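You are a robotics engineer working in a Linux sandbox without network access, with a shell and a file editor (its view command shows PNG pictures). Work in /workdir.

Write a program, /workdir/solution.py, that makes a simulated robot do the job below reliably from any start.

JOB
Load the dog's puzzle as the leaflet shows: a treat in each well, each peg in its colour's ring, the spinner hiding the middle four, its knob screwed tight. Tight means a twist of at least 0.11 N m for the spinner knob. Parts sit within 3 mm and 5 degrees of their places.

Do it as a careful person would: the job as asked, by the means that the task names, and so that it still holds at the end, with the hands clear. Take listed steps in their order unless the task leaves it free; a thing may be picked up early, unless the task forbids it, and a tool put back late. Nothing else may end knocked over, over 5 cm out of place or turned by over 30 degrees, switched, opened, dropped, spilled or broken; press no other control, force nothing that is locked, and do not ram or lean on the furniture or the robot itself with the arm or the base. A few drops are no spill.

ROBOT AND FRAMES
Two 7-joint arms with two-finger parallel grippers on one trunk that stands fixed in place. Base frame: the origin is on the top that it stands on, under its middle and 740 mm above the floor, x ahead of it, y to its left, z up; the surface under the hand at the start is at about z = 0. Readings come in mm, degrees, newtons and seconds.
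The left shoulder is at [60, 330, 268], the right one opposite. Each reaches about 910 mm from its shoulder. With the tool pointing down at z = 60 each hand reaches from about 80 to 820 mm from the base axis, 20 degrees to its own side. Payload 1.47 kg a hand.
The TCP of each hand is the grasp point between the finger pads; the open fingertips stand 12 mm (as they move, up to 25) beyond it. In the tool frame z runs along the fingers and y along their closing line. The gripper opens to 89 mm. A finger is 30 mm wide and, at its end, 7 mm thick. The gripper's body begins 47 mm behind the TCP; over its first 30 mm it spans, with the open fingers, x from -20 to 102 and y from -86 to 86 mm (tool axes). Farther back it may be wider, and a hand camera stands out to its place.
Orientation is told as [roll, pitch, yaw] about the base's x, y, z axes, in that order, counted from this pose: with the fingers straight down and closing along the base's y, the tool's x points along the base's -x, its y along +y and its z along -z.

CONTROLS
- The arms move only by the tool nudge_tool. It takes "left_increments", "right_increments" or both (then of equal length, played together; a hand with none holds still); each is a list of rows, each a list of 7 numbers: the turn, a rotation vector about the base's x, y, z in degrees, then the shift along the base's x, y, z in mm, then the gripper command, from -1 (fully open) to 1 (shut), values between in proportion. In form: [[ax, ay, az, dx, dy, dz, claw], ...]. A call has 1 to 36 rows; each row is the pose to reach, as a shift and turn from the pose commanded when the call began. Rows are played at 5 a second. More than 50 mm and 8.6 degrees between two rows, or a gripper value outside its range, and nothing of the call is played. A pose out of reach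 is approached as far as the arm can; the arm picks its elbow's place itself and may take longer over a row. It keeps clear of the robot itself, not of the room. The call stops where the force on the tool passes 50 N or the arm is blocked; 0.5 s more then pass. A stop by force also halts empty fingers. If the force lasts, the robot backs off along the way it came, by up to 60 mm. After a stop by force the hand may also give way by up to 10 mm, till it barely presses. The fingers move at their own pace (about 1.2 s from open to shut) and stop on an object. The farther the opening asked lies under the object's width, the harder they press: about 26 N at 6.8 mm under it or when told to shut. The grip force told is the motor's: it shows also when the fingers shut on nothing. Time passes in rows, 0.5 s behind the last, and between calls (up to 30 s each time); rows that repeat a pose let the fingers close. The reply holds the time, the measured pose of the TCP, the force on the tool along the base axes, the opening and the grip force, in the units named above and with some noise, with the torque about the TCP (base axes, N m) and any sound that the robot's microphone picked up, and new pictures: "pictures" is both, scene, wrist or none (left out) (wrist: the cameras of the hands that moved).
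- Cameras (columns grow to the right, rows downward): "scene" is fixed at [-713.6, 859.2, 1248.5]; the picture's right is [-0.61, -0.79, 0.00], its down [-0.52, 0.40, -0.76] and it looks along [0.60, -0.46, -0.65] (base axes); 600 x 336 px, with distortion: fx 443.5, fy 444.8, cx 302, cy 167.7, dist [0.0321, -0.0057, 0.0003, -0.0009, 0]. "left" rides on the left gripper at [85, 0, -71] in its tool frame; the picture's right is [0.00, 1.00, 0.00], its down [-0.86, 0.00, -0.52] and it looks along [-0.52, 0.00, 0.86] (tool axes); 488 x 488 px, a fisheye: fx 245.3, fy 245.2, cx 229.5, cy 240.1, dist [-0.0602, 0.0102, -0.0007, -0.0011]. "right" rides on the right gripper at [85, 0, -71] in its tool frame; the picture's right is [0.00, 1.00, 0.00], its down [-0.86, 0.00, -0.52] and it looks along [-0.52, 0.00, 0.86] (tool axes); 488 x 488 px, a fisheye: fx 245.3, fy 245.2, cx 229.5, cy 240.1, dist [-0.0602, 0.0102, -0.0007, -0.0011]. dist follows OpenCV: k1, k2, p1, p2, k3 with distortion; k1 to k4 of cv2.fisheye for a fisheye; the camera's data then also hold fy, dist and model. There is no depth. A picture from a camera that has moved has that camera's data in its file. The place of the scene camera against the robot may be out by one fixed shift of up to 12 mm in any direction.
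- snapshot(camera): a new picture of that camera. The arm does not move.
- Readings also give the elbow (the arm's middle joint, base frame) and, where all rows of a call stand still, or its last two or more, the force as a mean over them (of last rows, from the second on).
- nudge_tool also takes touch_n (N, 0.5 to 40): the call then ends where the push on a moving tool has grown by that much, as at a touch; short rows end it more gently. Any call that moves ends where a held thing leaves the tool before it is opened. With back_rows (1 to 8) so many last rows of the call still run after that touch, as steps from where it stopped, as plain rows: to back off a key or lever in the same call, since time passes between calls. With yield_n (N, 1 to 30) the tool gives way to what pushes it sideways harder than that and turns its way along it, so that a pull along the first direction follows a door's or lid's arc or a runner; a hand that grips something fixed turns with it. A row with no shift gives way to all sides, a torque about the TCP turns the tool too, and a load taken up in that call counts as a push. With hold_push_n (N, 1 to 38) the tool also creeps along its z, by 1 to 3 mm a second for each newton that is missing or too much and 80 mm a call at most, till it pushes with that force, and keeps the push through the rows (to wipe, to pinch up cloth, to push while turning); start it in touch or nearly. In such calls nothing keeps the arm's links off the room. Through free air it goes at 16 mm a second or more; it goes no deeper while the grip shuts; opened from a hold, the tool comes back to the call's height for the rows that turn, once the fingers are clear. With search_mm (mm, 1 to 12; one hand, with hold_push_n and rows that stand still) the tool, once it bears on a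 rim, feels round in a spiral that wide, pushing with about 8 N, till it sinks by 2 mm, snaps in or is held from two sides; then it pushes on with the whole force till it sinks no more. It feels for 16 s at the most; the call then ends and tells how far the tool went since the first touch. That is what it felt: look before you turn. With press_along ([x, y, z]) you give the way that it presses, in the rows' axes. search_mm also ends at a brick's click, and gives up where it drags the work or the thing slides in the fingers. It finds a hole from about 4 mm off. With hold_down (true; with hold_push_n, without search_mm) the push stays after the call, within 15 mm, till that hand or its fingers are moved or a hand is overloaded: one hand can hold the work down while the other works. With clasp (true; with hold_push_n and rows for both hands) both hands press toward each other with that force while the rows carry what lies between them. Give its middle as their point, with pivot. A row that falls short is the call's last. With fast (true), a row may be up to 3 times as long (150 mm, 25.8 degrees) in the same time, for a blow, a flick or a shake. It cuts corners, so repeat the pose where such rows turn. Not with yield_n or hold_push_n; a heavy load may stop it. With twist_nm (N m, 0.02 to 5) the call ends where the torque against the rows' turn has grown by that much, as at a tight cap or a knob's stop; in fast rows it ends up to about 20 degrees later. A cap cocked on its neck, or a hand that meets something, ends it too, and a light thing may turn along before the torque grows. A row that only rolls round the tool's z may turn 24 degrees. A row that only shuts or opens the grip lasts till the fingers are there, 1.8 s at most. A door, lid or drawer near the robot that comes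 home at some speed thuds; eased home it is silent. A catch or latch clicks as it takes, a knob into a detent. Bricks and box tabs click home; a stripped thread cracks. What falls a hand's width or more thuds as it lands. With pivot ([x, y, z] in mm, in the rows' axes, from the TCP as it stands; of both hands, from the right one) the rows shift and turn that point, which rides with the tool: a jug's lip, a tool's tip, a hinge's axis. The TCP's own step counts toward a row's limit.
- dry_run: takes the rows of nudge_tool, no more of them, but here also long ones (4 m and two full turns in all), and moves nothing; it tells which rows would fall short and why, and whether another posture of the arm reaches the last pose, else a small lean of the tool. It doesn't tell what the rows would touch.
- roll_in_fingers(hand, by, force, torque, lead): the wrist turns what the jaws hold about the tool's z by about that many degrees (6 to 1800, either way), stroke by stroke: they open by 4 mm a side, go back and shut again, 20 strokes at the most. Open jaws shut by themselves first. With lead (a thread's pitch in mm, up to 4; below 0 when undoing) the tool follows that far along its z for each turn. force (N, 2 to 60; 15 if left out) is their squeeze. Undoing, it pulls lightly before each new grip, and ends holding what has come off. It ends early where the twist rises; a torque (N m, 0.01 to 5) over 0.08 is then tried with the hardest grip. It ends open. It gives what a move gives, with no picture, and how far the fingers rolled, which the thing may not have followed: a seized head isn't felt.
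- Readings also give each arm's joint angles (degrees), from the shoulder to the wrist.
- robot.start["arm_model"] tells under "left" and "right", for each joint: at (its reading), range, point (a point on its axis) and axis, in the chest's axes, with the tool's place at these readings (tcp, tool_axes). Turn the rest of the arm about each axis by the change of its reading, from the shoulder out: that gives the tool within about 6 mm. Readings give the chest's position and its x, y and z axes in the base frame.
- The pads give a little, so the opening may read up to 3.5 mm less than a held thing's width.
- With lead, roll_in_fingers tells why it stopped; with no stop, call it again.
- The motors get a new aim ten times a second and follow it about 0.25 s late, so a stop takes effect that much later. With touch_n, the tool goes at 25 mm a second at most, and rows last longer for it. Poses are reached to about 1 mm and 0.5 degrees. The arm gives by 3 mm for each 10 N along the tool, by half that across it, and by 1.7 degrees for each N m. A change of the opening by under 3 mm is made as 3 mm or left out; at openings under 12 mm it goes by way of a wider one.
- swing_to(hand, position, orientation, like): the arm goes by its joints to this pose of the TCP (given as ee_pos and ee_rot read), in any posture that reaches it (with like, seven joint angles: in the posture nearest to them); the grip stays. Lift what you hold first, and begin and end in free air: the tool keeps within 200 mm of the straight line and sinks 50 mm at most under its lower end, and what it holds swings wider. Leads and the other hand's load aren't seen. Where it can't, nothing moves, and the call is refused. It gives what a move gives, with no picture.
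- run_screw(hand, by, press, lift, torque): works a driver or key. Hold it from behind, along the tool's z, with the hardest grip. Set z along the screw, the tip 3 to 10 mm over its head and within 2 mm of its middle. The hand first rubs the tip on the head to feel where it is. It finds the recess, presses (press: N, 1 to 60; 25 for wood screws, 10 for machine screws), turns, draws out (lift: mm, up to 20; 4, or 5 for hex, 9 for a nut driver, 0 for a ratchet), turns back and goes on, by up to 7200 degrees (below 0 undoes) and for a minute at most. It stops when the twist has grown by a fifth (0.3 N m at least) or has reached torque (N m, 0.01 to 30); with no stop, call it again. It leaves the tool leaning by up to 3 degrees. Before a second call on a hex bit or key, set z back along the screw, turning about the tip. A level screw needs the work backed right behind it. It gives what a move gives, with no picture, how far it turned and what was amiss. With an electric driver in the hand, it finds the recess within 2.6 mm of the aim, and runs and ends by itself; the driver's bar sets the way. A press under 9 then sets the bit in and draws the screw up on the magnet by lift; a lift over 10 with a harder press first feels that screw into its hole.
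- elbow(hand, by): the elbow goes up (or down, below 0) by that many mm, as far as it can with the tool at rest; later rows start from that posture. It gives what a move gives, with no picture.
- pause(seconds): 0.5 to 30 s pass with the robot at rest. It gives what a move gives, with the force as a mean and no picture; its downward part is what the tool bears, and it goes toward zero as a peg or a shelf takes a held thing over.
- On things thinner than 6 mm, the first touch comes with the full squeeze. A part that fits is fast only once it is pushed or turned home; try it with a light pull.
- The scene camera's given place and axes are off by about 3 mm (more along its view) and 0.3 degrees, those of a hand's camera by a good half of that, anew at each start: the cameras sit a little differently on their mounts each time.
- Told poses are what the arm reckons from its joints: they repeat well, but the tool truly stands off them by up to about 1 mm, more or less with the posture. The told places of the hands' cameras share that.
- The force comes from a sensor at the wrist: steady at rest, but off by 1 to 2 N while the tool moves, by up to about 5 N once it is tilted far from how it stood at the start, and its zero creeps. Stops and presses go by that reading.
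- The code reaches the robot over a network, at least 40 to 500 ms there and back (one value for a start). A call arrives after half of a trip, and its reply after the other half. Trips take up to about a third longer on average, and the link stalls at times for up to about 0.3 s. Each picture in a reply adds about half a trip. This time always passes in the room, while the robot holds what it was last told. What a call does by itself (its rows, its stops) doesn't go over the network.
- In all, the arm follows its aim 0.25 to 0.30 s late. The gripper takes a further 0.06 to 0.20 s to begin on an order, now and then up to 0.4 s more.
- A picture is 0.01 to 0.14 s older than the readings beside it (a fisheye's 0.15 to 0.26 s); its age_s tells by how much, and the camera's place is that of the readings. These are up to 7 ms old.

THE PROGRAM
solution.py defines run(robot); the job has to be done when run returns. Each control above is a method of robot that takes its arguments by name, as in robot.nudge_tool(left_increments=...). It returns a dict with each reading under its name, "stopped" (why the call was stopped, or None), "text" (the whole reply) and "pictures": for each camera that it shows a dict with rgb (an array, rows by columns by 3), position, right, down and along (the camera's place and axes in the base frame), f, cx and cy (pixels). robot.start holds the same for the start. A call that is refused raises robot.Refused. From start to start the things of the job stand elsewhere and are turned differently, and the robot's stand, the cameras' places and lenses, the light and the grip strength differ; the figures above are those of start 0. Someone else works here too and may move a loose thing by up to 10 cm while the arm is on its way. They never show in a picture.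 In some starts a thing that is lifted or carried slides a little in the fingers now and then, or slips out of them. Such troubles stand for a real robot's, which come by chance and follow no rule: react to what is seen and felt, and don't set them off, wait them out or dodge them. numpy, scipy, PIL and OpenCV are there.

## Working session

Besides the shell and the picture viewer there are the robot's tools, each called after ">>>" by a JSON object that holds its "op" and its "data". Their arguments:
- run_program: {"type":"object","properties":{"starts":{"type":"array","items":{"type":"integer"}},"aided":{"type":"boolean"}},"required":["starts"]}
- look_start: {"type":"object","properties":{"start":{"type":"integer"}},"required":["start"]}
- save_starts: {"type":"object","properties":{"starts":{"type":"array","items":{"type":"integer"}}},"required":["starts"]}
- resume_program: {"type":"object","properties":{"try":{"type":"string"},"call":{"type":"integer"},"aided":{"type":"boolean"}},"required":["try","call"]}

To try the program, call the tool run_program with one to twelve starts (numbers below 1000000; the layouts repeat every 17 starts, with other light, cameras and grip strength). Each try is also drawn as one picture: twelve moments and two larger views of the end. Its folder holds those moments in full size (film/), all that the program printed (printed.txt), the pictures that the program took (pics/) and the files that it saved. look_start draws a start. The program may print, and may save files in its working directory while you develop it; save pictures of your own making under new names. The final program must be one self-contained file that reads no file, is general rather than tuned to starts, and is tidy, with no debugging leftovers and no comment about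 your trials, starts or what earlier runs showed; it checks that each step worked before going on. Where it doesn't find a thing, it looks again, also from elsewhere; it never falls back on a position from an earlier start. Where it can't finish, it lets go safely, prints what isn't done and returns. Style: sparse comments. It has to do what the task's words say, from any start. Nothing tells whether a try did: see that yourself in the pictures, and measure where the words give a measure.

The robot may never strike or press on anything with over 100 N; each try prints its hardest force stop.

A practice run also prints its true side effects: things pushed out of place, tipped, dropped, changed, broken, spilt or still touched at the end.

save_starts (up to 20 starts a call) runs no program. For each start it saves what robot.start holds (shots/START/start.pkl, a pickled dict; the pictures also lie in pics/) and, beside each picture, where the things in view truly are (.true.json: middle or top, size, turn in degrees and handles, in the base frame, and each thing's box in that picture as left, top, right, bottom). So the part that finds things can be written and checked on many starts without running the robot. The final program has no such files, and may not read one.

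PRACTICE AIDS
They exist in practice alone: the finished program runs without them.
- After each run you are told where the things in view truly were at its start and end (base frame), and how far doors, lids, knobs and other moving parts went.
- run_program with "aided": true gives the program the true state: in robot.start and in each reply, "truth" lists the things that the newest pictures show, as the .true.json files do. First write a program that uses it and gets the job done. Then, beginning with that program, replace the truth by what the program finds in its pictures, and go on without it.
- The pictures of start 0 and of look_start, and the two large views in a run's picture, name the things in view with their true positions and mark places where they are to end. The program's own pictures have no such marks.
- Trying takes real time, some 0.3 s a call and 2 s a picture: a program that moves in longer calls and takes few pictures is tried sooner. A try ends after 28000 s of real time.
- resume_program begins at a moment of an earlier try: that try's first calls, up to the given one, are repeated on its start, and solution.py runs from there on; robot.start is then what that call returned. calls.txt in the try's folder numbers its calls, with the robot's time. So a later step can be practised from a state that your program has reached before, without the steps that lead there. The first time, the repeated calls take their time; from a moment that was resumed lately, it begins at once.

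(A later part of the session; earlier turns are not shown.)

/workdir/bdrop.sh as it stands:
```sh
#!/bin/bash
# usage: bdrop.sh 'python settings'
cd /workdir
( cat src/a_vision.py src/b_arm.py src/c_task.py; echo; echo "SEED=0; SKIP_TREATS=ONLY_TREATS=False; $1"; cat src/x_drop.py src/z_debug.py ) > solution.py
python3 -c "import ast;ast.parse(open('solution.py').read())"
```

```bash
cd /workdir; sed -n 1,290p src/a_vision.py
```

```text
"""Loads the dog puzzle in the leaflet's order: middle treats, spinner, knob, corner treats, pegs."""
import itertools

import cv2
import numpy as np
from scipy.spatial.transform import Rotation

# Lengths are in mm and angles in degrees. A pose is a 4 x 4 matrix; a part's origin is the middle of its foot.
BOARD_HALF = np.array([155.0, 95.0])
BOARD_TOP, LEDGE, PIT_FLOOR, POST_SHOULDER, POST_TOP = 36.0, 26.0, 7.0, 65.0, 77.0
TRAY_FLOOR = 4.0
SIGNS = np.array([(1, 1), (-1, 1), (-1, -1), (1, -1)])
MIDDLE_WELLS = SIGNS * 32.9
CORNER_WELLS = SIGNS * np.array([113.0, 52.0])
WELLS = np.vstack([MIDDLE_WELLS, CORNER_WELLS])
COLOURS = ('blue', 'green', 'yellow', 'red')
TABLE_RGB = np.array([112.0, 118.0, 126.0])
TOOL_DOWN = np.diag([-1.0, 1.0, -1.0])


def turn(axes, angles):
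    return Rotation.from_euler(axes, angles, degrees=True).as_matrix()


def pose_of(position, rotation=np.eye(3)):
    pose = np.eye(4)
    pose[:3, :3], pose[:3, 3] = rotation, position
    return pose


def upright(xy, z, yaw=0.0):
    return pose_of([xy[0], xy[1], z], turn('z', yaw))


def apply(pose, points):
    return np.asarray(points, float) @ pose[:3, :3].T + pose[:3, 3]


def yaw_of(pose):
    return np.degrees(np.arctan2(pose[1, 0], pose[0, 0]))


def lean_of(pose):
    return np.degrees(np.arccos(np.clip(pose[2, 2], -1, 1)))


def heading(angle):
    return np.stack([np.cos(np.radians(angle)), np.sin(np.radians(angle))], -1)


def wrap(angle, period=360.0):
    return (angle + period / 2) % period - period / 2


def apart(a, b):
    return float(np.hypot(a[0] - b[0], a[1] - b[1]))


def circle(radius, z, centre=(0, 0), n=48):
    return np.c_[centre + radius * heading(np.arange(n) * 360 / n), np.full(n, float(z))]


def lathe(profile, centre=(0, 0), n=48):
    return np.vstack([circle(r, z, centre, n) for r, z in profile])


def fingertip(opening):
    """How far the fingertips stand beyond the TCP; they swing on links."""
    return np.sqrt(55.0 ** 2 - (opening / 2 - 9.0) ** 2) - 30.0


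class View:
    """A white-balanced picture of a hand camera, with colour masks."""

    def __init__(self, picture, mount, tool, opening):
        u, _, vt = np.linalg.svd(np.array([picture['right'], picture['down'], picture['along']], float))
        self.axes, self.told_eye = u @ vt, np.array(picture['position'], float)
        self.focal = np.array([picture['f'], picture['fy']])
        self.middle = np.array([picture['cx'], picture['cy']])
        self.dist = np.array(picture['dist'], float)
        self.tool, self.opening = tool, opening
        self.set_mount(mount)
        rgb = cv2.GaussianBlur(picture['rgb'].astype(np.float32), (0, 0), 0.7)
        self.clear = self._clear_of_gripper(rgb.shape[:2])
        self.rgb = rgb * (TABLE_RGB / self._table_colour(rgb)).astype(np.float32)
        self.hue, self.sat, self.val = cv2.split(cv2.cvtColor(self.rgb, cv2.COLOR_RGB2HSV))
        self.hue = wrap(self.hue - 150) + 150
        self.masks = {}

    def set_mount(self, mount):
        self.eye = self.told_eye + mount[:3] @ self.axes
        self.frame = Rotation.from_rotvec(mount[3:], degrees=True).as_matrix().T @ self.axes

    def _bend(self, angle):
        a2, k = angle * angle, self.dist
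        return angle * (1 + a2 * (k[0] + a2 * (k[1] + a2 * (k[2] + a2 * k[3]))))

    def project(self, points):
        q = (np.asarray(points, float) - self.eye) @ self.frame.T
        r = np.hypot(q[..., 0], q[..., 1]) + 1e-9
        return q[..., :2] * (self._bend(np.minimum(np.arctan2(r, q[..., 2]), 1.4)) / r)[..., None] * self.focal + self.middle

    def on_level(self, pixel, z):
        q = (np.asarray(pixel, float) - self.middle) / self.focal
        r = np.linalg.norm(q) + 1e-9
        angles = np.linspace(0, 1.4, 400)
        angle = np.interp(r, self._bend(angles), angles)
        ray = np.r_[q / r * np.sin(angle), np.cos(angle)] @ self.frame
        return self.eye + ray * (z - self.eye[2]) / min(ray[2], -1e-3)

    def _clear_of_gripper(self, size):
        rows, cols = np.indices(size)
        radius = np.hypot(cols - size[1] / 2, rows - size[0] / 2)
        clear = ((radius < 236) & (rows > 2) & (rows < self.middle[1] + 128)).astype(np.uint8)
        inner, tip = self.opening / 2 - 1.0, fingertip(self.opening)
        for side in (-1, 1):
            for block in ([(15.5, inner, inner + 10, tip + 1), (17, inner, inner + 16, tip - 40)],
                          [(19, inner + 4, inner + 26, tip - 28), (20, inner, inner + 46, -47)]):
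                corners = [(sx * x, side * y, z) for x, y0, y1, z in block for y in (y0, y1) for sx in (-1, 1)]
                hull = cv2.convexHull(self.project(apply(self.tool, corners)).round().astype(np.int32))
                cv2.fillConvexPoly(clear, hull, 0)
        return clear.astype(np.float32)

    def _table_colour(self, rgb):
        x, y = np.meshgrid(np.arange(90, 540, 8.0), np.arange(-450, 450, 8.0) + self.eye[1] * 0.7)
        pixels = self.project(np.stack([x, y, 0 * x], -1))
        colours = self.sample(rgb, pixels)[self.sample(self.clear, pixels) > 0.99]
        red, green, blue = colours.T
        grey = colours[(red < 1.18 * blue) & (red > 0.62 * blue) & (abs(2 * green - red - blue) < 0.2 * green) & (green > 45)]
        if len(grey) < 20:
            return TABLE_RGB
        return np.median(grey[grey[:, 1] <= np.percentile(grey[:, 1], 85)], 0)

    @staticmethod
    def sample(image, pixels):
        grid = pixels.astype(np.float32).reshape(-1, pixels.shape[-2], 2)
        values = cv2.remap(image, grid[..., 0], grid[..., 1], cv2.INTER_LINEAR, borderValue=0)
        return values.reshape(pixels.shape[:-1] + image.shape[2:])

    def mask(self, name):
        if name not in self.masks:
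            self.masks[name] = self._classify(name).astype(np.float32)
        return self.masks[name]

    def _classify(self, name):
        def band(hue, sat, val=(35, 999)):
            return np.logical_and.reduce([(c > lo) & (c < hi) for c, (lo, hi) in
                                          ((self.hue, hue), (self.sat, sat), (self.val, val))])
        if name == 'wood':
            woody = band((24, 38), (0.28, 0.59), (100, 999))
            return woody & (self.val > 0.72 * (np.percentile(self.val[woody], 65) if woody.any() else 0))
        if name == 'table':
            return (self.rgb[..., 2] > 0.93 * self.rgb[..., 0]) & (self.sat < 0.3) & (self.val > 45)
        if name == 'bare':
            return (self.mask('table') > 0) & (self.val < 150)
        if name == 'dark':
            return ((self.sat < 0.36) | (self.val < 45)) & (self.val < 135)
        return band(*{'red': ((-20, 15), (0.4, 2)), 'orange': ((12, 28), (0.58, 2)), 'yellow': ((36.5, 60), (0.5, 2)),
                      'green': ((75, 160), (0.24, 2)), 'blue': ((195, 235), (0.38, 2)),
                      'filling': ((-20, 22), (0.27, 0.75), (30, 185)), 'biscuit': ((-20, 44), (0.33, 2), (25, 999))}[name])

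    def share(self, name, points):
        """The share of the visible points that has this colour, and the share that is visible."""
        pixels = self.project(points)
        seen = self.sample(self.clear, pixels) > 0.99
        return (float(self.sample(self.mask(name), pixels)[seen].mean()) if seen.any() else 0.0), float(seen.mean())

    def blobs(self, name, least=12, thinnest=2):
        mask = cv2.morphologyEx((self.mask(name) * self.clear).astype(np.uint8), cv2.MORPH_OPEN, np.ones((thinnest, thinnest)))
        n, labels, stats, centres = cv2.connectedComponentsWithStats(mask, connectivity=4)
        return [(centres[i], labels == i) for i in range(1, n) if stats[i, cv2.CC_STAT_AREA] >= least]

    def cover(self, things, grow=0):
        """The pixels that these (shape, pose) pairs take up."""
        mask = np.zeros(self.clear.shape, np.uint8)
        for shape, pose in things:
            for lump in shape.lumps:
                hull = cv2.convexHull((self.project(apply(pose, lump)) * 16).round().astype(np.int32))
                cv2.fillConvexPoly(mask, hull, 1, shift=4)
        return cv2.dilate(mask, np.ones((2 * grow + 1,) * 2, np.uint8)) if grow else mask


class Shape:
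    """Convex lumps whose outline has one colour, and flat marks: (points, colour, whether it lies inside)."""

    def __init__(self, lumps=(), colour=None, marks=()):
        self.lumps, self.colour, self.marks = lumps, colour, marks
        self.height = max([lump[:, 2].max() for lump in lumps], default=0.0)

    def levels(self, pose):
        """The heights of its lowest and its highest point."""
        heights = apply(pose, np.vstack(self.lumps))[:, 2]
        return heights.min(), heights.max()

    def contours(self, view, pose):
        """Yields model points on visible edges, with their outward normals in the picture."""
        pixels = [view.project(apply(pose, lump)).astype(np.float32) for lump in self.lumps]
        orders = [cv2.convexHull(p, returnPoints=False).ravel() for p in pixels]
        for i, (lump, order) in enumerate(zip(self.lumps, orders)):
            loop = self._even(view, pose, lump[order])
            at, normals = self._normals(view, pose, loop)
            free = np.ones(len(loop), bool)
            for j in set(range(len(orders))) - {i}:
                hull = pixels[j][orders[j]]
                free &= [cv2.pointPolygonTest(hull, (float(x), float(y)), False) < 0 for x, y in at + 1.5 * normals]
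            yield loop[free], normals[free], self.colour, True
        for loop, colour, inside in self.marks:
            sight = (view.eye - apply(pose, loop[0])) @ pose[:3, 2] * np.sign(loop[0, 2] - self.height / 2)
            if sight > 0.33 * np.linalg.norm(view.eye - pose[:3, 3]) or not self.lumps:
                yield loop, self._normals(view, pose, loop)[1], colour, inside

    @staticmethod
    def _even(view, pose, loop):
        loop = np.vstack([loop, loop[:1]])
        run = np.r_[0, np.cumsum(np.linalg.norm(np.diff(view.project(apply(pose, loop)), axis=0), axis=1))]
        steps = np.linspace(0, run[-1], int(np.clip(run[-1] / 3, 16, 80)), endpoint=False)
        return np.stack([np.interp(steps, run, column) for column in loop.T], 1)

    @staticmethod
    def _normals(view, pose, loop):
        at = view.project(apply(pose, loop))
        along = np.roll(at, -1, 0) - np.roll(at, 1, 0)
        normals = np.stack([along[:, 1], -along[:, 0]], 1) / (np.linalg.norm(along, axis=1, keepdims=True) + 1e-9)
        return at, normals * np.sign(np.sum(normals * (at - at.mean(0))))


def board_shape(middle_open):
    corners = SIGNS * BOARD_HALF
    outline = np.vstack([np.linspace(a, b, 30, endpoint=False) for a, b in zip(corners, np.roll(corners, -1, 0))])
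    marks = [(np.c_[outline, np.full(len(outline), BOARD_TOP)], 'wood', True)]
    marks += [(circle(31.75, BOARD_TOP, c, 60), 'wood', False) for c in CORNER_WELLS]
    marks += [(circle(22.25, BOARD_TOP, c), 'wood', False) for c in MIDDLE_WELLS if middle_open]
    return Shape(marks=marks)


PEG_LUMPS = [lathe([(22, 0), (22.8, 1.2), (22.8, 15), (20, 18)]), lathe([(10.5, 18), (10.5, 34)]),
             lathe([(10.5, 32), (14.8, 36), (14.8, 47), (11, 51)])]
SHAPES = {colour: Shape(PEG_LUMPS, colour) for colour in COLOURS}
SHAPES['treat'] = Shape([lathe([(11, 0), (13, 2), (13, 13.5), (11, 16)])], 'biscuit',
                        [(circle(7.1, z, n=32), 'filling', True) for z in (0, 16)])
SHAPES['spinner'] = Shape([lathe([(26, 0), (26, 7.4)], c) for c in MIDDLE_WELLS] +
                          [lathe([(28, 0), (28, 7.4)]), lathe([(15.8, 6), (15.8, 26.5), (14.5, 27.5)])], 'orange')
SHAPES['knob'] = Shape([lathe([(14.3, 0), (14.3, 18)])] +
                       [lathe([(4.2, 1.8), (4.2, 16.4)], 12.4 * heading(45 * k), 16) for k in range(8)], 'dark')
SYMMETRY = {'spinner': 90, 'knob': 45}
# The height of each part's middle, and the leans from which the search for a fallen one starts.
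STRAY_GUESSES = {'treat': (8, (0, 45, 90)), 'knob': (9, (0, 45, 90)), 'spinner': (7, (0, 25, 50)),
                 **{colour: (21, (0, 35, 70, 105, 140)) for colour in COLOURS}}
POST = Shape([lathe([(6, BOARD_TOP), (6, POST_SHOULDER), (4, POST_TOP)], n=12)])


def find_edges(view, shape, pose, reach, hidden):
    """Model points, the edge pixel found near each, its normal, and how many points were in sight."""
    steps = np.arange(-reach - 2.5, reach + 2.6, 0.5)
    found, sought = [(np.zeros((0, 3)), np.zeros((0, 2)), np.zeros((0, 2)))], 0
    for points, normals, colour, inside in shape.contours(view, pose):
        if not len(points):
            continue
        at = view.project(apply(pose, points))
        line = at[:, None] + steps[None, :, None] * normals[:, None]
        rgb, mask = view.sample(view.rgb, line), view.sample(view.mask(colour), line)
        clear = view.sample(view.clear * (1 - hidden), line) > 0.99
        slope = np.linalg.norm(rgb[:, 6:-4] - rgb[:, 4:-6], axis=-1)
        slope = cv2.GaussianBlur(slope, (5, 1), 1.0)
        near, far = (mask[:, :-10], mask[:, 10:]) if inside else (mask[:, 10:], mask[:, :-10])
        if colour == 'dark':
            # The knob is as grey as the table, but its rim is darker than whatever lies beyond.
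            shade = view.sample(view.val, line)
            far = 1.2 - np.clip(8 * (1 - shade[:, 3:-7] / (shade[:, 8:-2] + 1)), 0, 1.2)
        score = slope * (0.05 + near) * (1.2 - far) * (clear[:, :-10] & clear[:, 10:])
        rows, best = np.arange(len(at)), score.argmax(1)
        good = score[rows, best] > 2.0
        for _ in range(3):
            best = np.clip(best, 1, slope.shape[1] - 2)
            best = best + np.stack([slope[rows, best + d] for d in (-1, 0, 1)]).argmax(0) - 1
        good &= (best > 0) & (best < slope.shape[1] - 1)
        best = np.clip(best, 1, slope.shape[1] - 2)
        a, b, c = (slope[rows, best + d] for d in (-1, 0, 1))
        shift = steps[best + 5] + 0.5 * np.clip((a - c) / (2 * np.minimum(a - 2 * b + c, -1e-6)), -1, 1)
        sight = clear[:, len(steps) // 2 - 5] & clear[:, len(steps) // 2 + 5]
        good &= sight
        sought += int(sight.sum())
        found.append((points[good], (at + shift[:, None] * normals)[good], normals[good]))
    return *(np.vstack(part) for part in zip(*found)), sought


def edge_misses(view, pose, edges):
    return np.sum((view.project(apply(pose, edges[0])) - edges[1]) * edges[2], axis=1)
```

```bash
cd /workdir; sed -n 290,560p src/a_vision.py
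```

```text
def solve(misses, x, spread, scale, weights=1.0):
    """Robust least squares; each unknown is drawn toward zero according to its spread."""
    for _ in range(4):
        r = misses(x)
        jacobian = np.stack([(misses(x + 1e-3 * e) - r) / 1e-3 for e in np.eye(len(x))], 1)
        weighted = jacobian.T * (weights / (1 + (r / scale) ** 2))
        x = x - np.linalg.solve(weighted @ jacobian + np.diag(spread ** -2.0), weighted @ r + x / spread ** 2)
    return x


def moved(pose, step, frame=np.eye(3), pivot=(0, 0, 0)):
    """The pose shifted by step[:3] and turned by step[3:] about its own point pivot, in the axes of frame."""
    centre = apply(pose, pivot)
    rotation = Rotation.from_rotvec(frame @ step[3:], degrees=True).as_matrix()
    return pose_of(centre - rotation @ centre + frame @ step[:3], rotation) @ pose


def fit(shape, pose, views, spread, reaches=(8, 5, 3, 2), others=(), frame=np.eye(3), pivot=(0, 0, 0), focus=None):
    """Draws a shape onto the pictures' edges. Gives its pose and the share of its visible outline that matched."""
    spread, step = np.maximum(np.array(spread, float), 1e-3), np.zeros(6)
    hidden = [view.cover(others, 3) for view in views]
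    for reach in reaches:
        edges = [find_edges(v, shape, moved(pose, step, frame, pivot), reach, h) for v, h in zip(views, hidden)]
        points = np.vstack([e[0] for e in edges])
        if len(points) < 10:
            return pose, 0.0

        def misses(x):
            at = moved(pose, x, frame, pivot)
            return np.concatenate([edge_misses(v, at, e) for v, e in zip(views, edges)])
        weights = 1.0 if focus is None else 0.1 + 1 / (1 + (np.linalg.norm(points[:, :2] - focus, axis=1) / 70) ** 4)
        step = solve(misses, step, spread, 0.3 * reach, weights)
    return moved(pose, step, frame, pivot), float(np.sum(abs(misses(step)) < 1.2) / max(sum(e[3] for e in edges), 25))


def best_of(fits):
    return max(fits, key=lambda result: result[1])


def spot_board(view, middle_open, others=()):
    """Finds the board anywhere in a picture, from pairs of its coloured rings. Gives its pose or None."""
    cell = 3.0
    x, y = np.meshgrid(np.arange(0, 720, cell), np.arange(-650, 650, cell))
    pixels = view.project(np.stack([x, y, np.full(x.shape, BOARD_TOP)], -1))
    radius = np.hypot(*np.meshgrid(*[np.arange(-14, 15) * cell] * 2))
    band, rim = ((abs(radius - r) < w).astype(np.float32) for r, w in ((28.5, 2.5), (37.5, 3)))
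    wood = cv2.filter2D(view.sample(view.mask('wood') * view.clear, pixels), -1, rim / rim.sum())
    rings = []
    for colour in COLOURS:
        score = cv2.filter2D(view.sample(view.mask(colour) * view.clear, pixels), -1, band / band.sum()) * wood
        best = np.unravel_index(score.argmax(), score.shape)
        if score[best] > 0.1:
            rings.append(np.array([x[best], y[best]]))
    face = np.array([(a, b, BOARD_TOP) for a in range(-140, 141, 20) for b in (-88, -70, 0, 70, 88) if abs(a) < 80 or abs(b) != 70])
    guesses = []
    for (a, b), (p, q) in itertools.product(itertools.combinations(rings, 2), itertools.permutations(CORNER_WELLS, 2)):
        if abs(apart(a, b) - apart(p, q)) < 10 and p[0] > 0:
            yaw = np.degrees(np.arctan2(*(b - a)[::-1]) - np.arctan2(*(q - p)[::-1]))
            pose = upright((a + b) / 2 - turn('z', yaw)[:2, :2] @ (p + q) / 2, 0, yaw)
            guesses.append((np.prod(view.share('wood', apply(pose, face))), pose))
    for _, pose in sorted(guesses, key=lambda guess: -guess[0])[:2]:
        pose, match = fit(board_shape(middle_open), pose, [view], (20, 20, 1, 0, 0, 10), others=others)
        if match > 0.55:
            return upright(pose[:2, 3], 0, yaw_of(pose))
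    return None


def ring_shares(view, board):
    """How much of each colour is seen in the ring round each corner well."""
    return np.array([[np.prod(view.share(colour, apply(board, circle(28.5, BOARD_TOP, well)))) for well in CORNER_WELLS]
                     for colour in COLOURS])


def calibrate(views, board, middle_open):
    """How the camera truly sits on its hand, from views of the board at different turns."""
    shape, nothing = board_shape(middle_open), np.zeros(views[0].clear.shape)
    spread = np.r_[2, 2, 2, 0.3, 0.3, 0.3, 9, 9, 3, np.full(3 * len(views), 0.04)]

    def poses(x):
        for view, slack in zip(views, x[9:].reshape(-1, 3)):
            view.set_mount(x[:6])
            yield view, moved(board, np.r_[slack + [x[6], x[7], 0], 0, 0, x[8]])
    x = np.zeros(len(spread))
    for reach in (10, 6, 3, 2):
        edges = [find_edges(view, shape, pose, reach, nothing) for view, pose in poses(x)]
        x = solve(lambda y: np.concatenate([edge_misses(*vp, e) for vp, e in zip(poses(y), edges)]), x, spread, 0.3 * reach)
    misses = [abs(edge_misses(*vp, e)) < 1 for vp, e in zip(poses(x), edges)]
    return x[:6], min(m.sum() / max(e[3], 50) for m, e in zip(misses, edges))


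def on_board(board, xy, margin=0.0):
    return bool(np.all(abs(apply(np.linalg.inv(board), [xy[0], xy[1], 0])[:2]) < BOARD_HALF + margin))


def in_workspace(xy):
    return 30 < xy[0] < 700 and abs(xy[1]) < 760


def spot_treats(view, board):
    """Poses of the loose treats that lie flat: on the board, or else at about the tray's height."""
    wells = [] if board is None else apply(board, np.c_[WELLS, np.zeros(8)])
    found = []
    for centre, blob in view.blobs('filling'):
        if any(apart(view.on_level(centre, PIT_FLOOR + 16), well) < 10 for well in wells):
            continue
        floor = BOARD_TOP if board is not None and on_board(board, view.on_level(centre, BOARD_TOP + 16)) else TRAY_FLOOR
        xy = view.on_level(centre, floor + 16)[:2]
        size = cv2.contourArea(view.project(circle(7.1, floor + 16, xy)).astype(np.float32))
        if not in_workspace(xy) or not 0.3 < blob.sum() / max(size, 1) < 1.7:
            continue
        (core_hue, core_val), (rim_hue, rim_val) = (
            [np.median(view.sample(image, view.project(circle(radius, floor + 16, xy)))) for image in (view.hue, view.val)]
            for radius in (2.5, 10))
        around = circle(26, floor + 8, xy)
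        alone = floor != TRAY_FLOOR or view.share('biscuit', around)[0] < 0.4 and (xy[0] < 480 or view.share('table', around)[0] > 0.5)
        if alone and core_hue < 19 and max(23, core_hue + 7) < rim_hue < 40 and core_val < 0.84 * rim_val:
            pose, match = fit(SHAPES['treat'], upright(xy, floor), [view], (4, 4, 0, 0, 0, 0), (4, 2))
            if match > 0.7:
                found.append(upright(pose[:2, 3], floor))
    return found


def lies_flat(view, well):
    """Tells whether the filling of a treat in the well at this point is seen as a level circle."""
    shape = Shape(marks=SHAPES['treat'].marks[1:])
    pose, match = fit(shape, upright(well, PIT_FLOOR), [view], (4, 4, 0, 0, 0, 0))
    misses = edge_misses(view, pose, find_edges(view, shape, pose, 2, np.zeros(view.clear.shape)))
    return match > 0.9 and np.mean(misses ** 2) < 0.06 and apart(pose[:2, 3], well) < 6.5


def on_table(view, shape, pose):
    around = (view.cover([(shape, pose)], 7) - view.cover([(shape, pose)], 3)) * view.clear
    return np.sum(around * view.mask('table')) > 0.35 * around.sum()


def spot_part(view, kind):
    """Poses at which a peg or the spinner seems to stand on the table, the likeliest last."""
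    shape, found = SHAPES[kind], []
    period = SYMMETRY.get(kind)
    for centre, blob in view.blobs(shape.colour, 40):
        xy = view.on_level(centre, 7 if kind == 'spinner' else 0.42 * shape.height)[:2]
        if not in_workspace(xy):
            continue

        def seen(pose):
            return view.cover([(shape, pose)]) * view.clear > 0

        def overlap(pose):
            cover = seen(pose)
            return np.sum(cover & blob) / np.sum(cover | blob)
        if not 0.55 < blob.sum() / max(seen(upright(xy, 0)).sum(), 1) < 1.6:
            continue
        pose = max((upright(xy, 0, yaw) for yaw in (np.arange(0, period, period / 9) if period else [0])), key=overlap)
        pose, match = fit(shape, pose, [view], (15, 15, 0, 0, 0, 20 if period else 0))
        if match > 0.55 and overlap(pose) > 0.68 and on_table(view, shape, pose):
            found.append((match * overlap(pose), pose))
    return [pose for _, pose in sorted(found, key=lambda entry: entry[0])]


def spot_rounds(view, kind, floor):
    """(score, xy) of the places where something like a treat or the knob stands out all round from its ground."""
    cell, found = 2.0, []
    x, y = np.meshgrid(np.arange(20, 700, cell), np.arange(-450, 450, cell) + view.eye[1])
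    shade = np.where(view.clear[..., None] > 0, np.log(view.rgb + 8), np.nan).astype(np.float32)
    foot, top = (view.project(np.stack([x, y, np.full(x.shape, floor + z)], -1)) for z in (2, 16))
    levels, score = [view.sample(shade, pixels) for pixels in (foot, top)], 0
    for way in heading(np.arange(0, 360, 22.5)):
        def at(level, radius):
            return np.roll(level, -np.round(way * radius / cell).astype(int), (1, 0))
        if kind == 'knob':
            steps = [(at(level, 19.5) - at(level, 13.5)).mean(-1) / 0.15 for level in levels]
        else:
            steps = [np.linalg.norm(at(level, 17) - at(level, 7), axis=-1) / 0.2 - 1 for level in levels]
        beyond = (x - view.eye[0]) * way[0] + (y - view.eye[1]) * way[1] > 0
        score = score + np.nan_to_num(np.clip(np.where(beyond, steps[1], steps[0]), -1, 1)) / 16
    score = cv2.blur(score, (3, 3)) * cv2.erode(view.sample(view.mask(SHAPES[kind].colour) * view.clear, top), np.ones((5, 5)))
    while score.max() > 0.6 and len(found) < 25:
        best = np.unravel_index(score.argmax(), score.shape)
        found.append((score[best], np.array([x[best], y[best]])))
        score[np.hypot(x - x[best], y - y[best]) < 22] = 0
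    return found


def spot_knob(view):
    """Poses at which the knob seems to stand on the table, the likeliest last."""
    shape, found = SHAPES['knob'], []
    for score, xy in spot_rounds(view, 'knob', 0)[:4]:
        pose, match = best_of(fit(shape, upright(xy, 0, yaw), [view], (6, 6, 0, 0, 0, 15), (4, 3, 2)) for yaw in (0, 15, 30))
        if match + score > 1.42 and view.cover([(shape, pose)]).sum() > 100 and on_table(view, shape, pose):
            found.append((match * score, pose))
    return [pose for _, pose in sorted(found, key=lambda entry: entry[0])]


def stray_points(kind, views, board):
    """Points near which the middle of a fallen part may be."""
    points = []
    for view in views:
        if kind in ('treat', 'knob'):
            points += [np.r_[xy, floor + 10] for floor in (0, BOARD_TOP) for _, xy in spot_rounds(view, kind, floor)
                       if on_board(board, xy) == (floor > 0)]
            continue
        for centre, _ in view.blobs(SHAPES[kind].colour, 150, 9):
            ray = np.array([view.on_level(centre, z) for z in range(5, 100, 3)])
            depth = sum(other.sample(cv2.blur(other.mask(SHAPES[kind].colour), (31, 31)), other.project(ray))
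                        for other in views if other is not view)
            if np.max(depth) > 0.4:
                points.append(ray[np.argmax(depth)])
    groups = [[q for q in points if np.linalg.norm(q - p) < 14] for p in points if in_workspace(p)]
    distinct = []
    for point in (np.mean(group, 0) for group in sorted(groups, key=len, reverse=True) if len(group) > 1):
        if all(np.linalg.norm(point - other) > 14 for other in distinct):
            distinct.append(point)
    return distinct


def fit_stray(kind, point, views, others):
    """The pose of a part with its middle near this point, in any attitude, and how well it matches."""
    shape = SHAPES[kind]
    middle, leans = STRAY_GUESSES[kind]
    pivot, spin = np.array([0, 0, middle]), SYMMETRY.get(kind, 0)
    rotations = [turn('zyz', [twist, lean, azimuth]) for lean in leans for azimuth in range(0, 360 if lean % 180 else 1, 45)
                 for twist in range(0, spin or 1, 30)]
    spread = (10, 10, 10, 25, 25, 25)
    rough = [fit(shape, pose_of(point - r @ pivot, r), views, spread, (9, 5, 3), others, pivot=pivot) for r in rotations]
    return best_of(fit(shape, pose, views, spread, (5, 3, 2), others, pivot=pivot)
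                   for pose, _ in sorted(rough, key=lambda result: -result[1])[:4])


def can_rest(kind, pose, board):
    """Tells whether a part could lie so on the table or on the board, and stand out from it."""
    middle, (bottom, top) = apply(pose, [0, 0, STRAY_GUESSES[kind][0]]), SHAPES[kind].levels(pose)
    if kind not in ('treat', 'knob'):
        return bottom > -3
    if not on_board(board, middle):
        return -3 < bottom < TRAY_FLOOR + 3
    if min(apart(middle, well) for well in apply(board, np.c_[WELLS, np.zeros(8)])) < 12:
        return top > BOARD_TOP + 4 and bottom < LEDGE + 3
    return bottom > BOARD_TOP - 2.5 and abs(wrap(lean_of(pose), 90)) < 8


def find_stray(kind, views, board, others, columns):
    """The pose of a fallen part, or None. What stands in the (x, y, radius, top) columns is known."""
    points = [point for point in stray_points(kind, views, board)
              if kind not in ('treat', 'knob') or all(apart(point, c) > c[2] or point[2] > c[3] for c in columns)]
    fits = [fit_stray(kind, point, views, others) for point in points[:10]]
    pose, match = best_of([(None, 0)] + [(pose, match) for pose, match in fits if can_rest(kind, pose, board)])
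    if match < 0.71:
        return None
    if kind == 'treat' and lean_of(pose) > 90:
        pose = pose @ pose_of([0, 0, SHAPES[kind].height], turn('x', 180))
    return pose if lean_of(pose) > 6 else upright(pose[:2, 3], pose[2, 3], yaw_of(pose))


def find_in_well(views, well, others):
    """The pose of the treat that lies, leans or stands on edge in the well at this point, or None."""
    shape, pivot = SHAPES['treat'], np.array([0, 0, 8.0])
    flat, flat_match = fit(shape, upright(well, PIT_FLOOR), views, (4, 4, 0, 0, 0, 0), others=others)
    guesses = [pose_of(np.r_[well, PIT_FLOOR + 13.5] + turn('yz', [lean, azimuth]) @ [0, 0, shift - 8], turn('yz', [lean, azimuth]))
               for lean, shift in ((42, 0), (62, 0), (90, 0), (90, 6)) for azimuth in range(0, 360, 30)]
    pose, match = best_of(fit(shape, guess, views, (3, 3, 1, 10, 10, 10), (5, 3, 2), others, pivot=pivot) for guess in guesses)
    if flat_match > 0.5 and (flat_match > match - 0.05 or abs(pose[2, 2]) > 0.92):
        return upright(flat[:2, 3], PIT_FLOOR)
    # A treat on edge shows little outline, but catches more light than the bottom of the well.
    top = apply(pose, pivot) + [0, 0, 12]
    light = np.median([np.median(view.sample(view.val, view.project(circle(3, top[2], top[:2])))) /
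                       (np.median(view.sample(view.val, view.project(circle(36, BOARD_TOP, well)))) + 1) for view in views])
    return pose if match > 0.4 and match + light > 1.1 else None
```

```bash
cd /workdir; ./bdrop.sh "ONLY_TREATS=True; SEED=5; TRIES=3; PLAN=[('treat','side-pit')]*12"; ls runs | tail -3
```

```text
014_start5
015_start4
015_start5
```

>>> {"op": "run_program", "data": {"starts": [0,3], "aided": true}}

```text
start 0: the program ran to its end; ended at 505 s after 285 calls; force stops 0; side effects: dp treat7 is still touched; picture: runs/016_start0/film.png
truly, at the start (base frame, mm): dog puzzle board middle [252.0, 41.0, 39.0], turned -49.0 degrees; dog treat middle [284.0, 495.0, 12.0], turned -109.0 degrees; dog treat middle [262.0, 444.0, 12.0], turned -109.0 degrees; dog treat middle [247.0, 389.0, 12.0], turned -109.0 degrees; dog treat middle [224.0, 334.0, 12.0], turned -109.0 degrees; dog treat middle [338.0, 474.0, 12.0], turned -109.0 degrees; dog treat middle [317.0, 424.0, 12.0], turned -109.0 degrees; dog treat middle [301.0, 371.0, 12.0], turned -109.0 degrees; dog treat middle [280.0, 316.0, 12.0], turned -109.0 degrees; puzzle peg middle [464.0, -251.0, 26.0], turned 29.0 degrees; puzzle peg middle [452.0, -402.0, 26.0], turned 115.0 degrees; puzzle peg middle [484.0, -85.0, 26.0], turned -34.0 degrees; puzzle peg middle [278.0, -251.0, 26.0], turned 19.0 degrees; clover spinner middle [599.0, 268.0, 14.0], turned -105.0 degrees; spinner knob middle [113.0, -229.0, 10.0], turned 98.0 degrees; leaflet middle [651.0, -55.0, 133.0], turned -84.0 degrees
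truly, at the end (base frame, mm): dog puzzle board middle [252.0, 41.0, 39.0], turned -49.0 degrees; dog treat middle [256.0, 93.0, 16.0], turned -174.0 degrees; dog treat middle [249.0, -10.0, 16.0], turned 149.0 degrees; dog treat middle [247.0, 389.0, 12.0], turned -109.0 degrees; dog treat middle [224.0, 334.0, 12.0], turned -109.0 degrees; dog treat middle [294.0, 39.0, 16.0], turned 176.0 degrees; dog treat middle [258.0, 343.0, 12.0], turned -109.0 degrees; dog treat middle [319.0, 449.0, 235.0], turned 134.0 degrees; puzzle peg middle [464.0, -251.0, 26.0], turned 29.0 degrees; puzzle peg middle [452.0, -402.0, 26.0], turned 115.0 degrees; puzzle peg middle [484.0, -85.0, 26.0], turned -34.0 degrees; puzzle peg middle [278.0, -251.0, 26.0], turned 19.0 degrees; clover spinner middle [599.0, 268.0, 14.0], turned -105.0 degrees; spinner knob middle [113.0, -229.0, 10.0], turned 98.0 degrees; treat tin middle [281.0, 406.0, 5.0], turned -109.0 degrees; can of pet food middle [705.0, -505.0, 55.0], turned -115.0 degrees
#52 HARNESS let treat go, side-pit at [299.  37.]
#59 WEDGED 0 [([-4.0, 2.0], 0)]
#59 EXAMINED treat stray None truth []
#80 HARNESS let treat go, side-pit at [255.  87.]
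#99 WEDGED 0 [([1.0, 5.0], 0)]
#99 EXAMINED treat stray None truth []
#124 HARNESS let treat go, side-pit at [206.  44.]
#132 WEDGED 40 [([-4.0, 1.0], 41)]
#147 WEDGED 0 [([-3.0, 1.0], 0)]
#147 EXAMINED treat stray None truth []
#154 not where it was
#164 EXAMINED treat stray None truth []
#188 HARNESS let treat go, side-pit at [249.  -5.]
#195 WEDGED 54 [([1.0, 1.0], 58)]
#211 WEDGED 0 [([1.0, -6.0], 0)]
#211 EXAMINED treat stray None truth []
#246 out of reach
#264 out of reach
#282 out of reach
#285 Not done: a treat in a corner well, a treat in a corner well, a treat in a corner well, a treat in a corn

start 3: the program ran to its end; ended at 958 s after 408 calls; force stops 0; side effects: none; picture: runs/016_start3/film.png
truly, at the start (base frame, mm): dog puzzle board middle [270.0, -77.0, 39.0], turned 16.0 degrees; dog treat middle [294.0, 360.0, 12.0], turned -92.0 degrees; dog treat middle [288.0, 305.0, 12.0], turned -92.0 degrees; dog treat middle [289.0, 247.0, 12.0], turned -92.0 degrees; dog treat middle [283.0, 188.0, 12.0], turned -92.0 degrees; dog treat middle [352.0, 356.0, 12.0], turned -92.0 degrees; dog treat middle [346.0, 301.0, 12.0], turned -92.0 degrees; dog treat middle [347.0, 245.0, 12.0], turned -92.0 degrees; dog treat middle [342.0, 187.0, 12.0], turned -92.0 degrees; puzzle peg middle [450.0, -262.0, 26.0], turned 14.0 degrees; puzzle peg middle [526.0, -256.0, 26.0], turned 127.0 degrees; puzzle peg middle [363.0, -270.0, 26.0], turned 96.0 degrees; puzzle peg middle [225.0, -348.0, 26.0], turned 124.0 degrees; clover spinner middle [487.0, 225.0, 14.0], turned -169.0 degrees; spinner knob middle [465.0, -328.0, 10.0], turned -70.0 degrees; leaflet middle [684.0, -65.0, 133.0], turned -90.0 degrees
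truly, at the end (base frame, mm): dog puzzle board middle [270.0, -77.0, 39.0], turned 16.0 degrees; dog treat middle [178.0, -160.0, 16.0], turned 94.0 degrees; dog treat middle [392.0, -99.0, 16.0], turned 85.0 degrees; dog treat middle [145.0, -62.0, 16.0], turned 73.0 degrees; dog treat middle [363.0, 2.0, 16.0], turned 68.0 degrees; dog treat middle [245.0, -122.0, 16.0], turned 78.0 degrees; dog treat middle [308.0, -102.0, 16.0], turned 63.0 degrees; dog treat middle [232.0, -56.0, 16.0], turned -88.0 degrees; dog treat middle [294.0, -34.0, 16.0], turned -59.0 degrees; puzzle peg middle [450.0, -262.0, 26.0], turned 14.0 degrees; puzzle peg middle [526.0, -256.0, 26.0], turned 127.0 degrees; puzzle peg middle [363.0, -270.0, 26.0], turned 96.0 degrees; puzzle peg middle [225.0, -348.0, 26.0], turned 124.0 degrees; clover spinner middle [487.0, 225.0, 14.0], turned -169.0 degrees; spinner knob middle [465.0, -328.0, 10.0], turned -70.0 degrees; treat tin middle [317.0, 273.0, 5.0], turned -92.0 degrees
#29 HARNESS let treat go, side-pit at [292. -36.]
#36 WEDGED 84 [([1.0, 4.0], 90)]
#58 WEDGED 88 [([-7.0, -0.0], 90)]
#70 WEDGED 56 [([1.0, 1.0], 122)]
#83 WEDGED 0 [([0.0, 2.0], 180)]
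#83 EXAMINED treat stray None truth []
#105 HARNESS let treat go, side-pit at [229. -54.]
#112 WEDGED 98 [([-0.0, 7.0], 90)]
#125 WEDGED 43 [([2.0, -3.0], 47)]
#138 WEDGED 0 [([4.0, -2.0], 0)]
#138 EXAMINED treat stray None truth []
#158 HARNESS let treat go, side-pit at [ 246. -117.]
#165 WEDGED 0 [([-1.0, -5.0], 0)]
#165 EXAMINED treat stray None truth []
#186 HARNESS let treat go, side-pit at [309. -99.]
#193 WEDGED 41 [([-1.0, -4.0], 43)]
#206 WEDGED 41 [([-1.0, -3.0], 43)]
#218 WEDGED 0 [([-1.0, -3.0], 0)]
#218 EXAMINED treat stray None truth []
#240 HARNESS let treat go, side-pit at [363.   5.]
#247 WEDGED 46 [([-1.0, -3.0], 48)]
#259 WEDGED 40 [([-2.0, -3.0], 42)]
#272 WEDGED 0 [([-0.0, -2.0], 0)]
#272 EXAMINED treat stray None truth []
#292 HARNESS let treat go, side-pit at [146. -57.]
#299 WEDGED 43 [([-1.0, -4.0], 45)]
#312 WEDGED 39 [([-1.0, -3.0], 39)]
#325 WEDGED 0 [([-1.0, -5.0], 0)]
#325 EXAMINED treat stray None truth []
#345 HARNESS let treat go, side-pit at [ 175. -157.]
#352 WEDGED 0 [([4.0, -2.0], 0)]
#352 EXAMINED treat stray None truth []
#375 HARNESS let treat go, side-pit at [392. -95.]
#382 WEDGED 88 [([0.0, 6.0], 90)]
#395 WEDGED 49 [([1.0, -2.0], 58)]
#407 WEDGED 0 [([-0.0, -3.0], 0)]
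#407 EXAMINED treat stray None truth []
#408 The puzzle is loaded.
```

```bash
cd /workdir; grep -n "^#2[12][0-9]\|^#2[34][0-9]" runs/016_start0/log.txt | cut -c1-260 | head -60
```

```text
276:#210 t427.1 r travel<look_round<settle<examine<_examine  p[249.0, -5.8, 145.5] r[0.1, -0.1, 104.5] F[-0.1, 0.2, 0.3] T0.01 w88.8/0.0 J3=68.6 
280:#212 t430.4 r raise_elbow<park<use<approach<hover_over<pick {'by': 300} p[248.9, -6.1, 145.1] r[0.1, 0.0, 104.6] F[-0.4, 0.1, -0.1] T0.01 w88.8/0.0 J3=38.9  right hand out of reach, approached as far as the arm can: row 1
281:#213 t437.8 r travel<park<use<approach<hover_over  p[320.0, -449.8, 259.6] r[-0.2, 0.3, -44.5] F[-0.1, 0.5, -0.1] T0.01 w50.2/0.1 J3=-45.6 
282:#215 t443.3 l travel<approach<hover_over<pick<fetch  p[292.0, 315.2, 144.4] r[0.3, -30.4, 162.1] F[0.8, 0.8, 1.0] T0.09 w50.2/0.0 J3=105.3 
283:#217 t444.6 l move<pick<fetch<bring<put_treat  p[290.6, 312.3, 89.9] r[-0.1, -29.9, 162.3] F[0.8, 1.3, 0.9] T0.11 w50.2/0.1 J3=112.4 
284:#218 t446.4 l move<pick<fetch<bring<put_treat {'touch_n': 6} p[290.7, 311.9, 60.6] r[-0.1, -29.7, 162.3] F[0.7, 1.2, 0.9] T0.11 w50.2/0.0 J3=115.5 
287:#220 t448.3 l pick<fetch<bring<put_treat {'touch_n': 5} p[289.7, 312.9, 34.6] r[0.4, -29.9, 162.0] F[0.7, 1.0, 0.9] T0.09 w39.9/0.1 J3=119.4 
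288:#221 t449.6 l grip<pick<fetch<bring<put_treat  p[289.7, 312.9, 34.5] r[0.4, -29.9, 162.0] F[0.7, 1.0, 1.1] T0.09 w24.4/26.0 J3=119.4 
290:#223 t451.3 l move<rise<pick<fetch<bring  p[289.7, 312.9, 145.5] r[-0.2, -29.9, 162.2] F[0.7, 1.1, 0.6] T0.1 w24.4/25.9 J3=104.9 
291:#224 t452.6 l raise_elbow<approach<bring<put_treat {'by': 300} p[290.0, 312.9, 145.2] r[-0.2, -29.9, 162.2] F[0.8, 1.0, 0.6] T0.1 w24.4/26.0 J3=129.1  left hand out of reach, approached as far as the arm can: row 1
292:#226 t459.6 l travel<approach<bring<put_treat  p[354.6, -9.5, 145.2] r[0.2, -29.9, 2.0] F[-0.1, 0.3, -0.6] T-0.01 w24.4/26.0 J3=100.1 
298:#228 t461.0 l raise_elbow<approach<_align<bring<put_treat {'by': 300} p[354.2, -9.5, 144.9] r[0.2, -30.0, 2.0] F[0.0, 0.5, -0.6] T-0.04 w24.4/26.0 J3=114.6  left hand out of reach, approached as far as the arm can: row 1
299:#229 dry left hand would fall short: row 15 (row 15: joint 6, 7 at its end (1 is at the shoulder); short by 1.0 mm and 7.0 degrees; another posture of the arm reaches the last pose)
300:#230 t462.0 l raise_elbow<approach<_align<bring<put_treat {'by': 300} p[354.3, -9.2, 144.8] r[0.2, -30.0, 2.0] F[0.1, 0.6, -0.6] T-0.04 w24.4/25.9 J3=114.6  left hand out of reach, approached as far as the arm can: row 1
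301:#231 dry left hand would fall short: row 15 (row 15: joint 6, 7 at its end (1 is at the shoulder); short by 1.0 mm and 9.0 degrees; another posture of the arm reaches the last pose)
302:#232 t463.0 l raise_elbow<approach<_align<bring<put_treat {'by': 300} p[354.3, -9.2, 144.8] r[0.2, -30.0, 2.0] F[0.0, 0.5, -0.6] T-0.03 w24.4/25.9 J3=114.6  left hand out of reach, approached as far as the arm can: row 1
303:#234 t470.8 l travel<approach<_align<bring<put_treat  p[357.2, 4.5, 145.6] r[-0.1, -3.4, 141.2] F[0.2, 0.4, -0.2] T0.01 w24.4/26.0 J3=171.9  left hand out of reach, approached as far as the arm can: row 36 (row 36: joint 5, 7 at its end (1 is at the should
304:#235 t471.8 l raise_elbow<approach<_align<bring<put_treat {'by': 300} p[357.2, 4.5, 145.4] r[-0.1, -3.4, 141.3] F[0.2, 0.5, -0.2] T0.01 w24.4/25.8 J3=171.8  left hand out of reach, approached as far as the arm can: row 1
305:#236 dry left hand would fall short: row 15 (row 15: joint 5, 7 at its end (1 is at the shoulder); short by 1.0 mm and 179.0 degrees; another posture of the arm reaches the last pose)
306:#237 t472.7 l raise_elbow<approach<_align<bring<put_treat {'by': 300} p[357.2, 4.5, 145.4] r[-0.1, -3.4, 141.3] F[0.2, 0.6, -0.2] T0.01 w24.4/25.4 J3=171.8  left hand out of reach, approached as far as the arm can: row 1
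307:#238 dry left hand would fall short: row 16 (row 16: joint 5, 7 at its end (1 is at the shoulder); short by 2.0 mm and 180.0 degrees; another posture of the arm reaches the last pose)
308:#239 t473.7 l raise_elbow<approach<_align<bring<put_treat {'by': 300} p[357.2, 4.5, 145.4] r[-0.1, -3.4, 141.3] F[0.2, 0.5, -0.3] T0.01 w24.4/25.5 J3=171.8  left hand out of reach, approached as far as the arm can: row 1
309:#240 dry left hand would fall short: row 12, 13, 14, 15, 16, 17, 18, 19, 20, 21, 22, 30 (row 12: joint 5, 7 at its end (1 is at the shoulder); short by 0.0 mm and 172.0 degrees; another posture of the arm reac
310:#241 t474.7 l raise_elbow<approach<_align<bring<put_treat {'by': 300} p[357.2, 4.5, 145.4] r[-0.1, -3.4, 141.3] F[0.3, 0.5, -0.2] T0.01 w24.4/26.0 J3=171.8  left hand out of reach, approached as far as the arm can: row 1
311:#242 dry left hand would fall short: row 13, 14, 15, 16, 17, 18, 19, 20, 21, 22, 23, 29, 30 (row 13: joint 5, 7 at its end (1 is at the shoulder); short by 2.0 mm and 159.0 degrees; another posture of the arm 
312:#243 t475.7 l raise_elbow<approach<_align<bring<put_treat {'by': 300} p[357.2, 4.5, 145.4] r[-0.1, -3.4, 141.3] F[0.2, 0.4, -0.2] T0.01 w24.4/26.4 J3=171.8  left hand out of reach, approached as far as the arm can: row 1
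313:#244 dry left hand would fall short: row 14, 15, 16, 17, 18, 19, 20, 21, 22, 23, 24, 25 (row 14: joint 5, 7 at its end (1 is at the shoulder); short by 1.0 mm and 161.0 degrees; another posture of the arm reac
314:#245 t476.7 l raise_elbow<approach<_align<bring<put_treat {'by': 300} p[357.2, 4.5, 145.4] r[-0.1, -3.4, 141.3] F[0.3, 0.5, -0.2] T0.01 w24.4/25.4 J3=171.8  left hand out of reach, approached as far as the arm can: row 1
315:#246 dry left hand would fall short: row 11, 12, 13, 14, 15, 16, 17, 18, 19, 20, 29, 30 (row 11: joint 5, 7 at its end (1 is at the shoulder); short by 2.0 mm and 165.0 degrees; another posture of the arm reac
317:#247 t477.7 l raise_elbow<approach<bring<put_treat {'by': 300} p[357.2, 4.5, 145.4] r[-0.1, -3.4, 141.3] F[0.3, 0.5, -0.1] T0.01 w24.4/25.9 J3=171.8  left hand out of reach, approached as far as the arm can: row 1
318:#248 dry left hand would fall short: row 23, 24, 25, 26, 27, 28, 29, 30 (row 23: joint 5, 7 at its end (1 is at the shoulder); short by 1.0 mm and 175.0 degrees; another posture of the arm reaches the last pos
319:#249 t478.7 l raise_elbow<approach<bring<put_treat {'by': 300} p[357.2, 4.5, 145.4] r[-0.1, -3.4, 141.3] F[0.3, 0.4, -0.2] T0.01 w24.4/25.7 J3=171.8  left hand out of reach, approached as far as the arm can: row 1
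```

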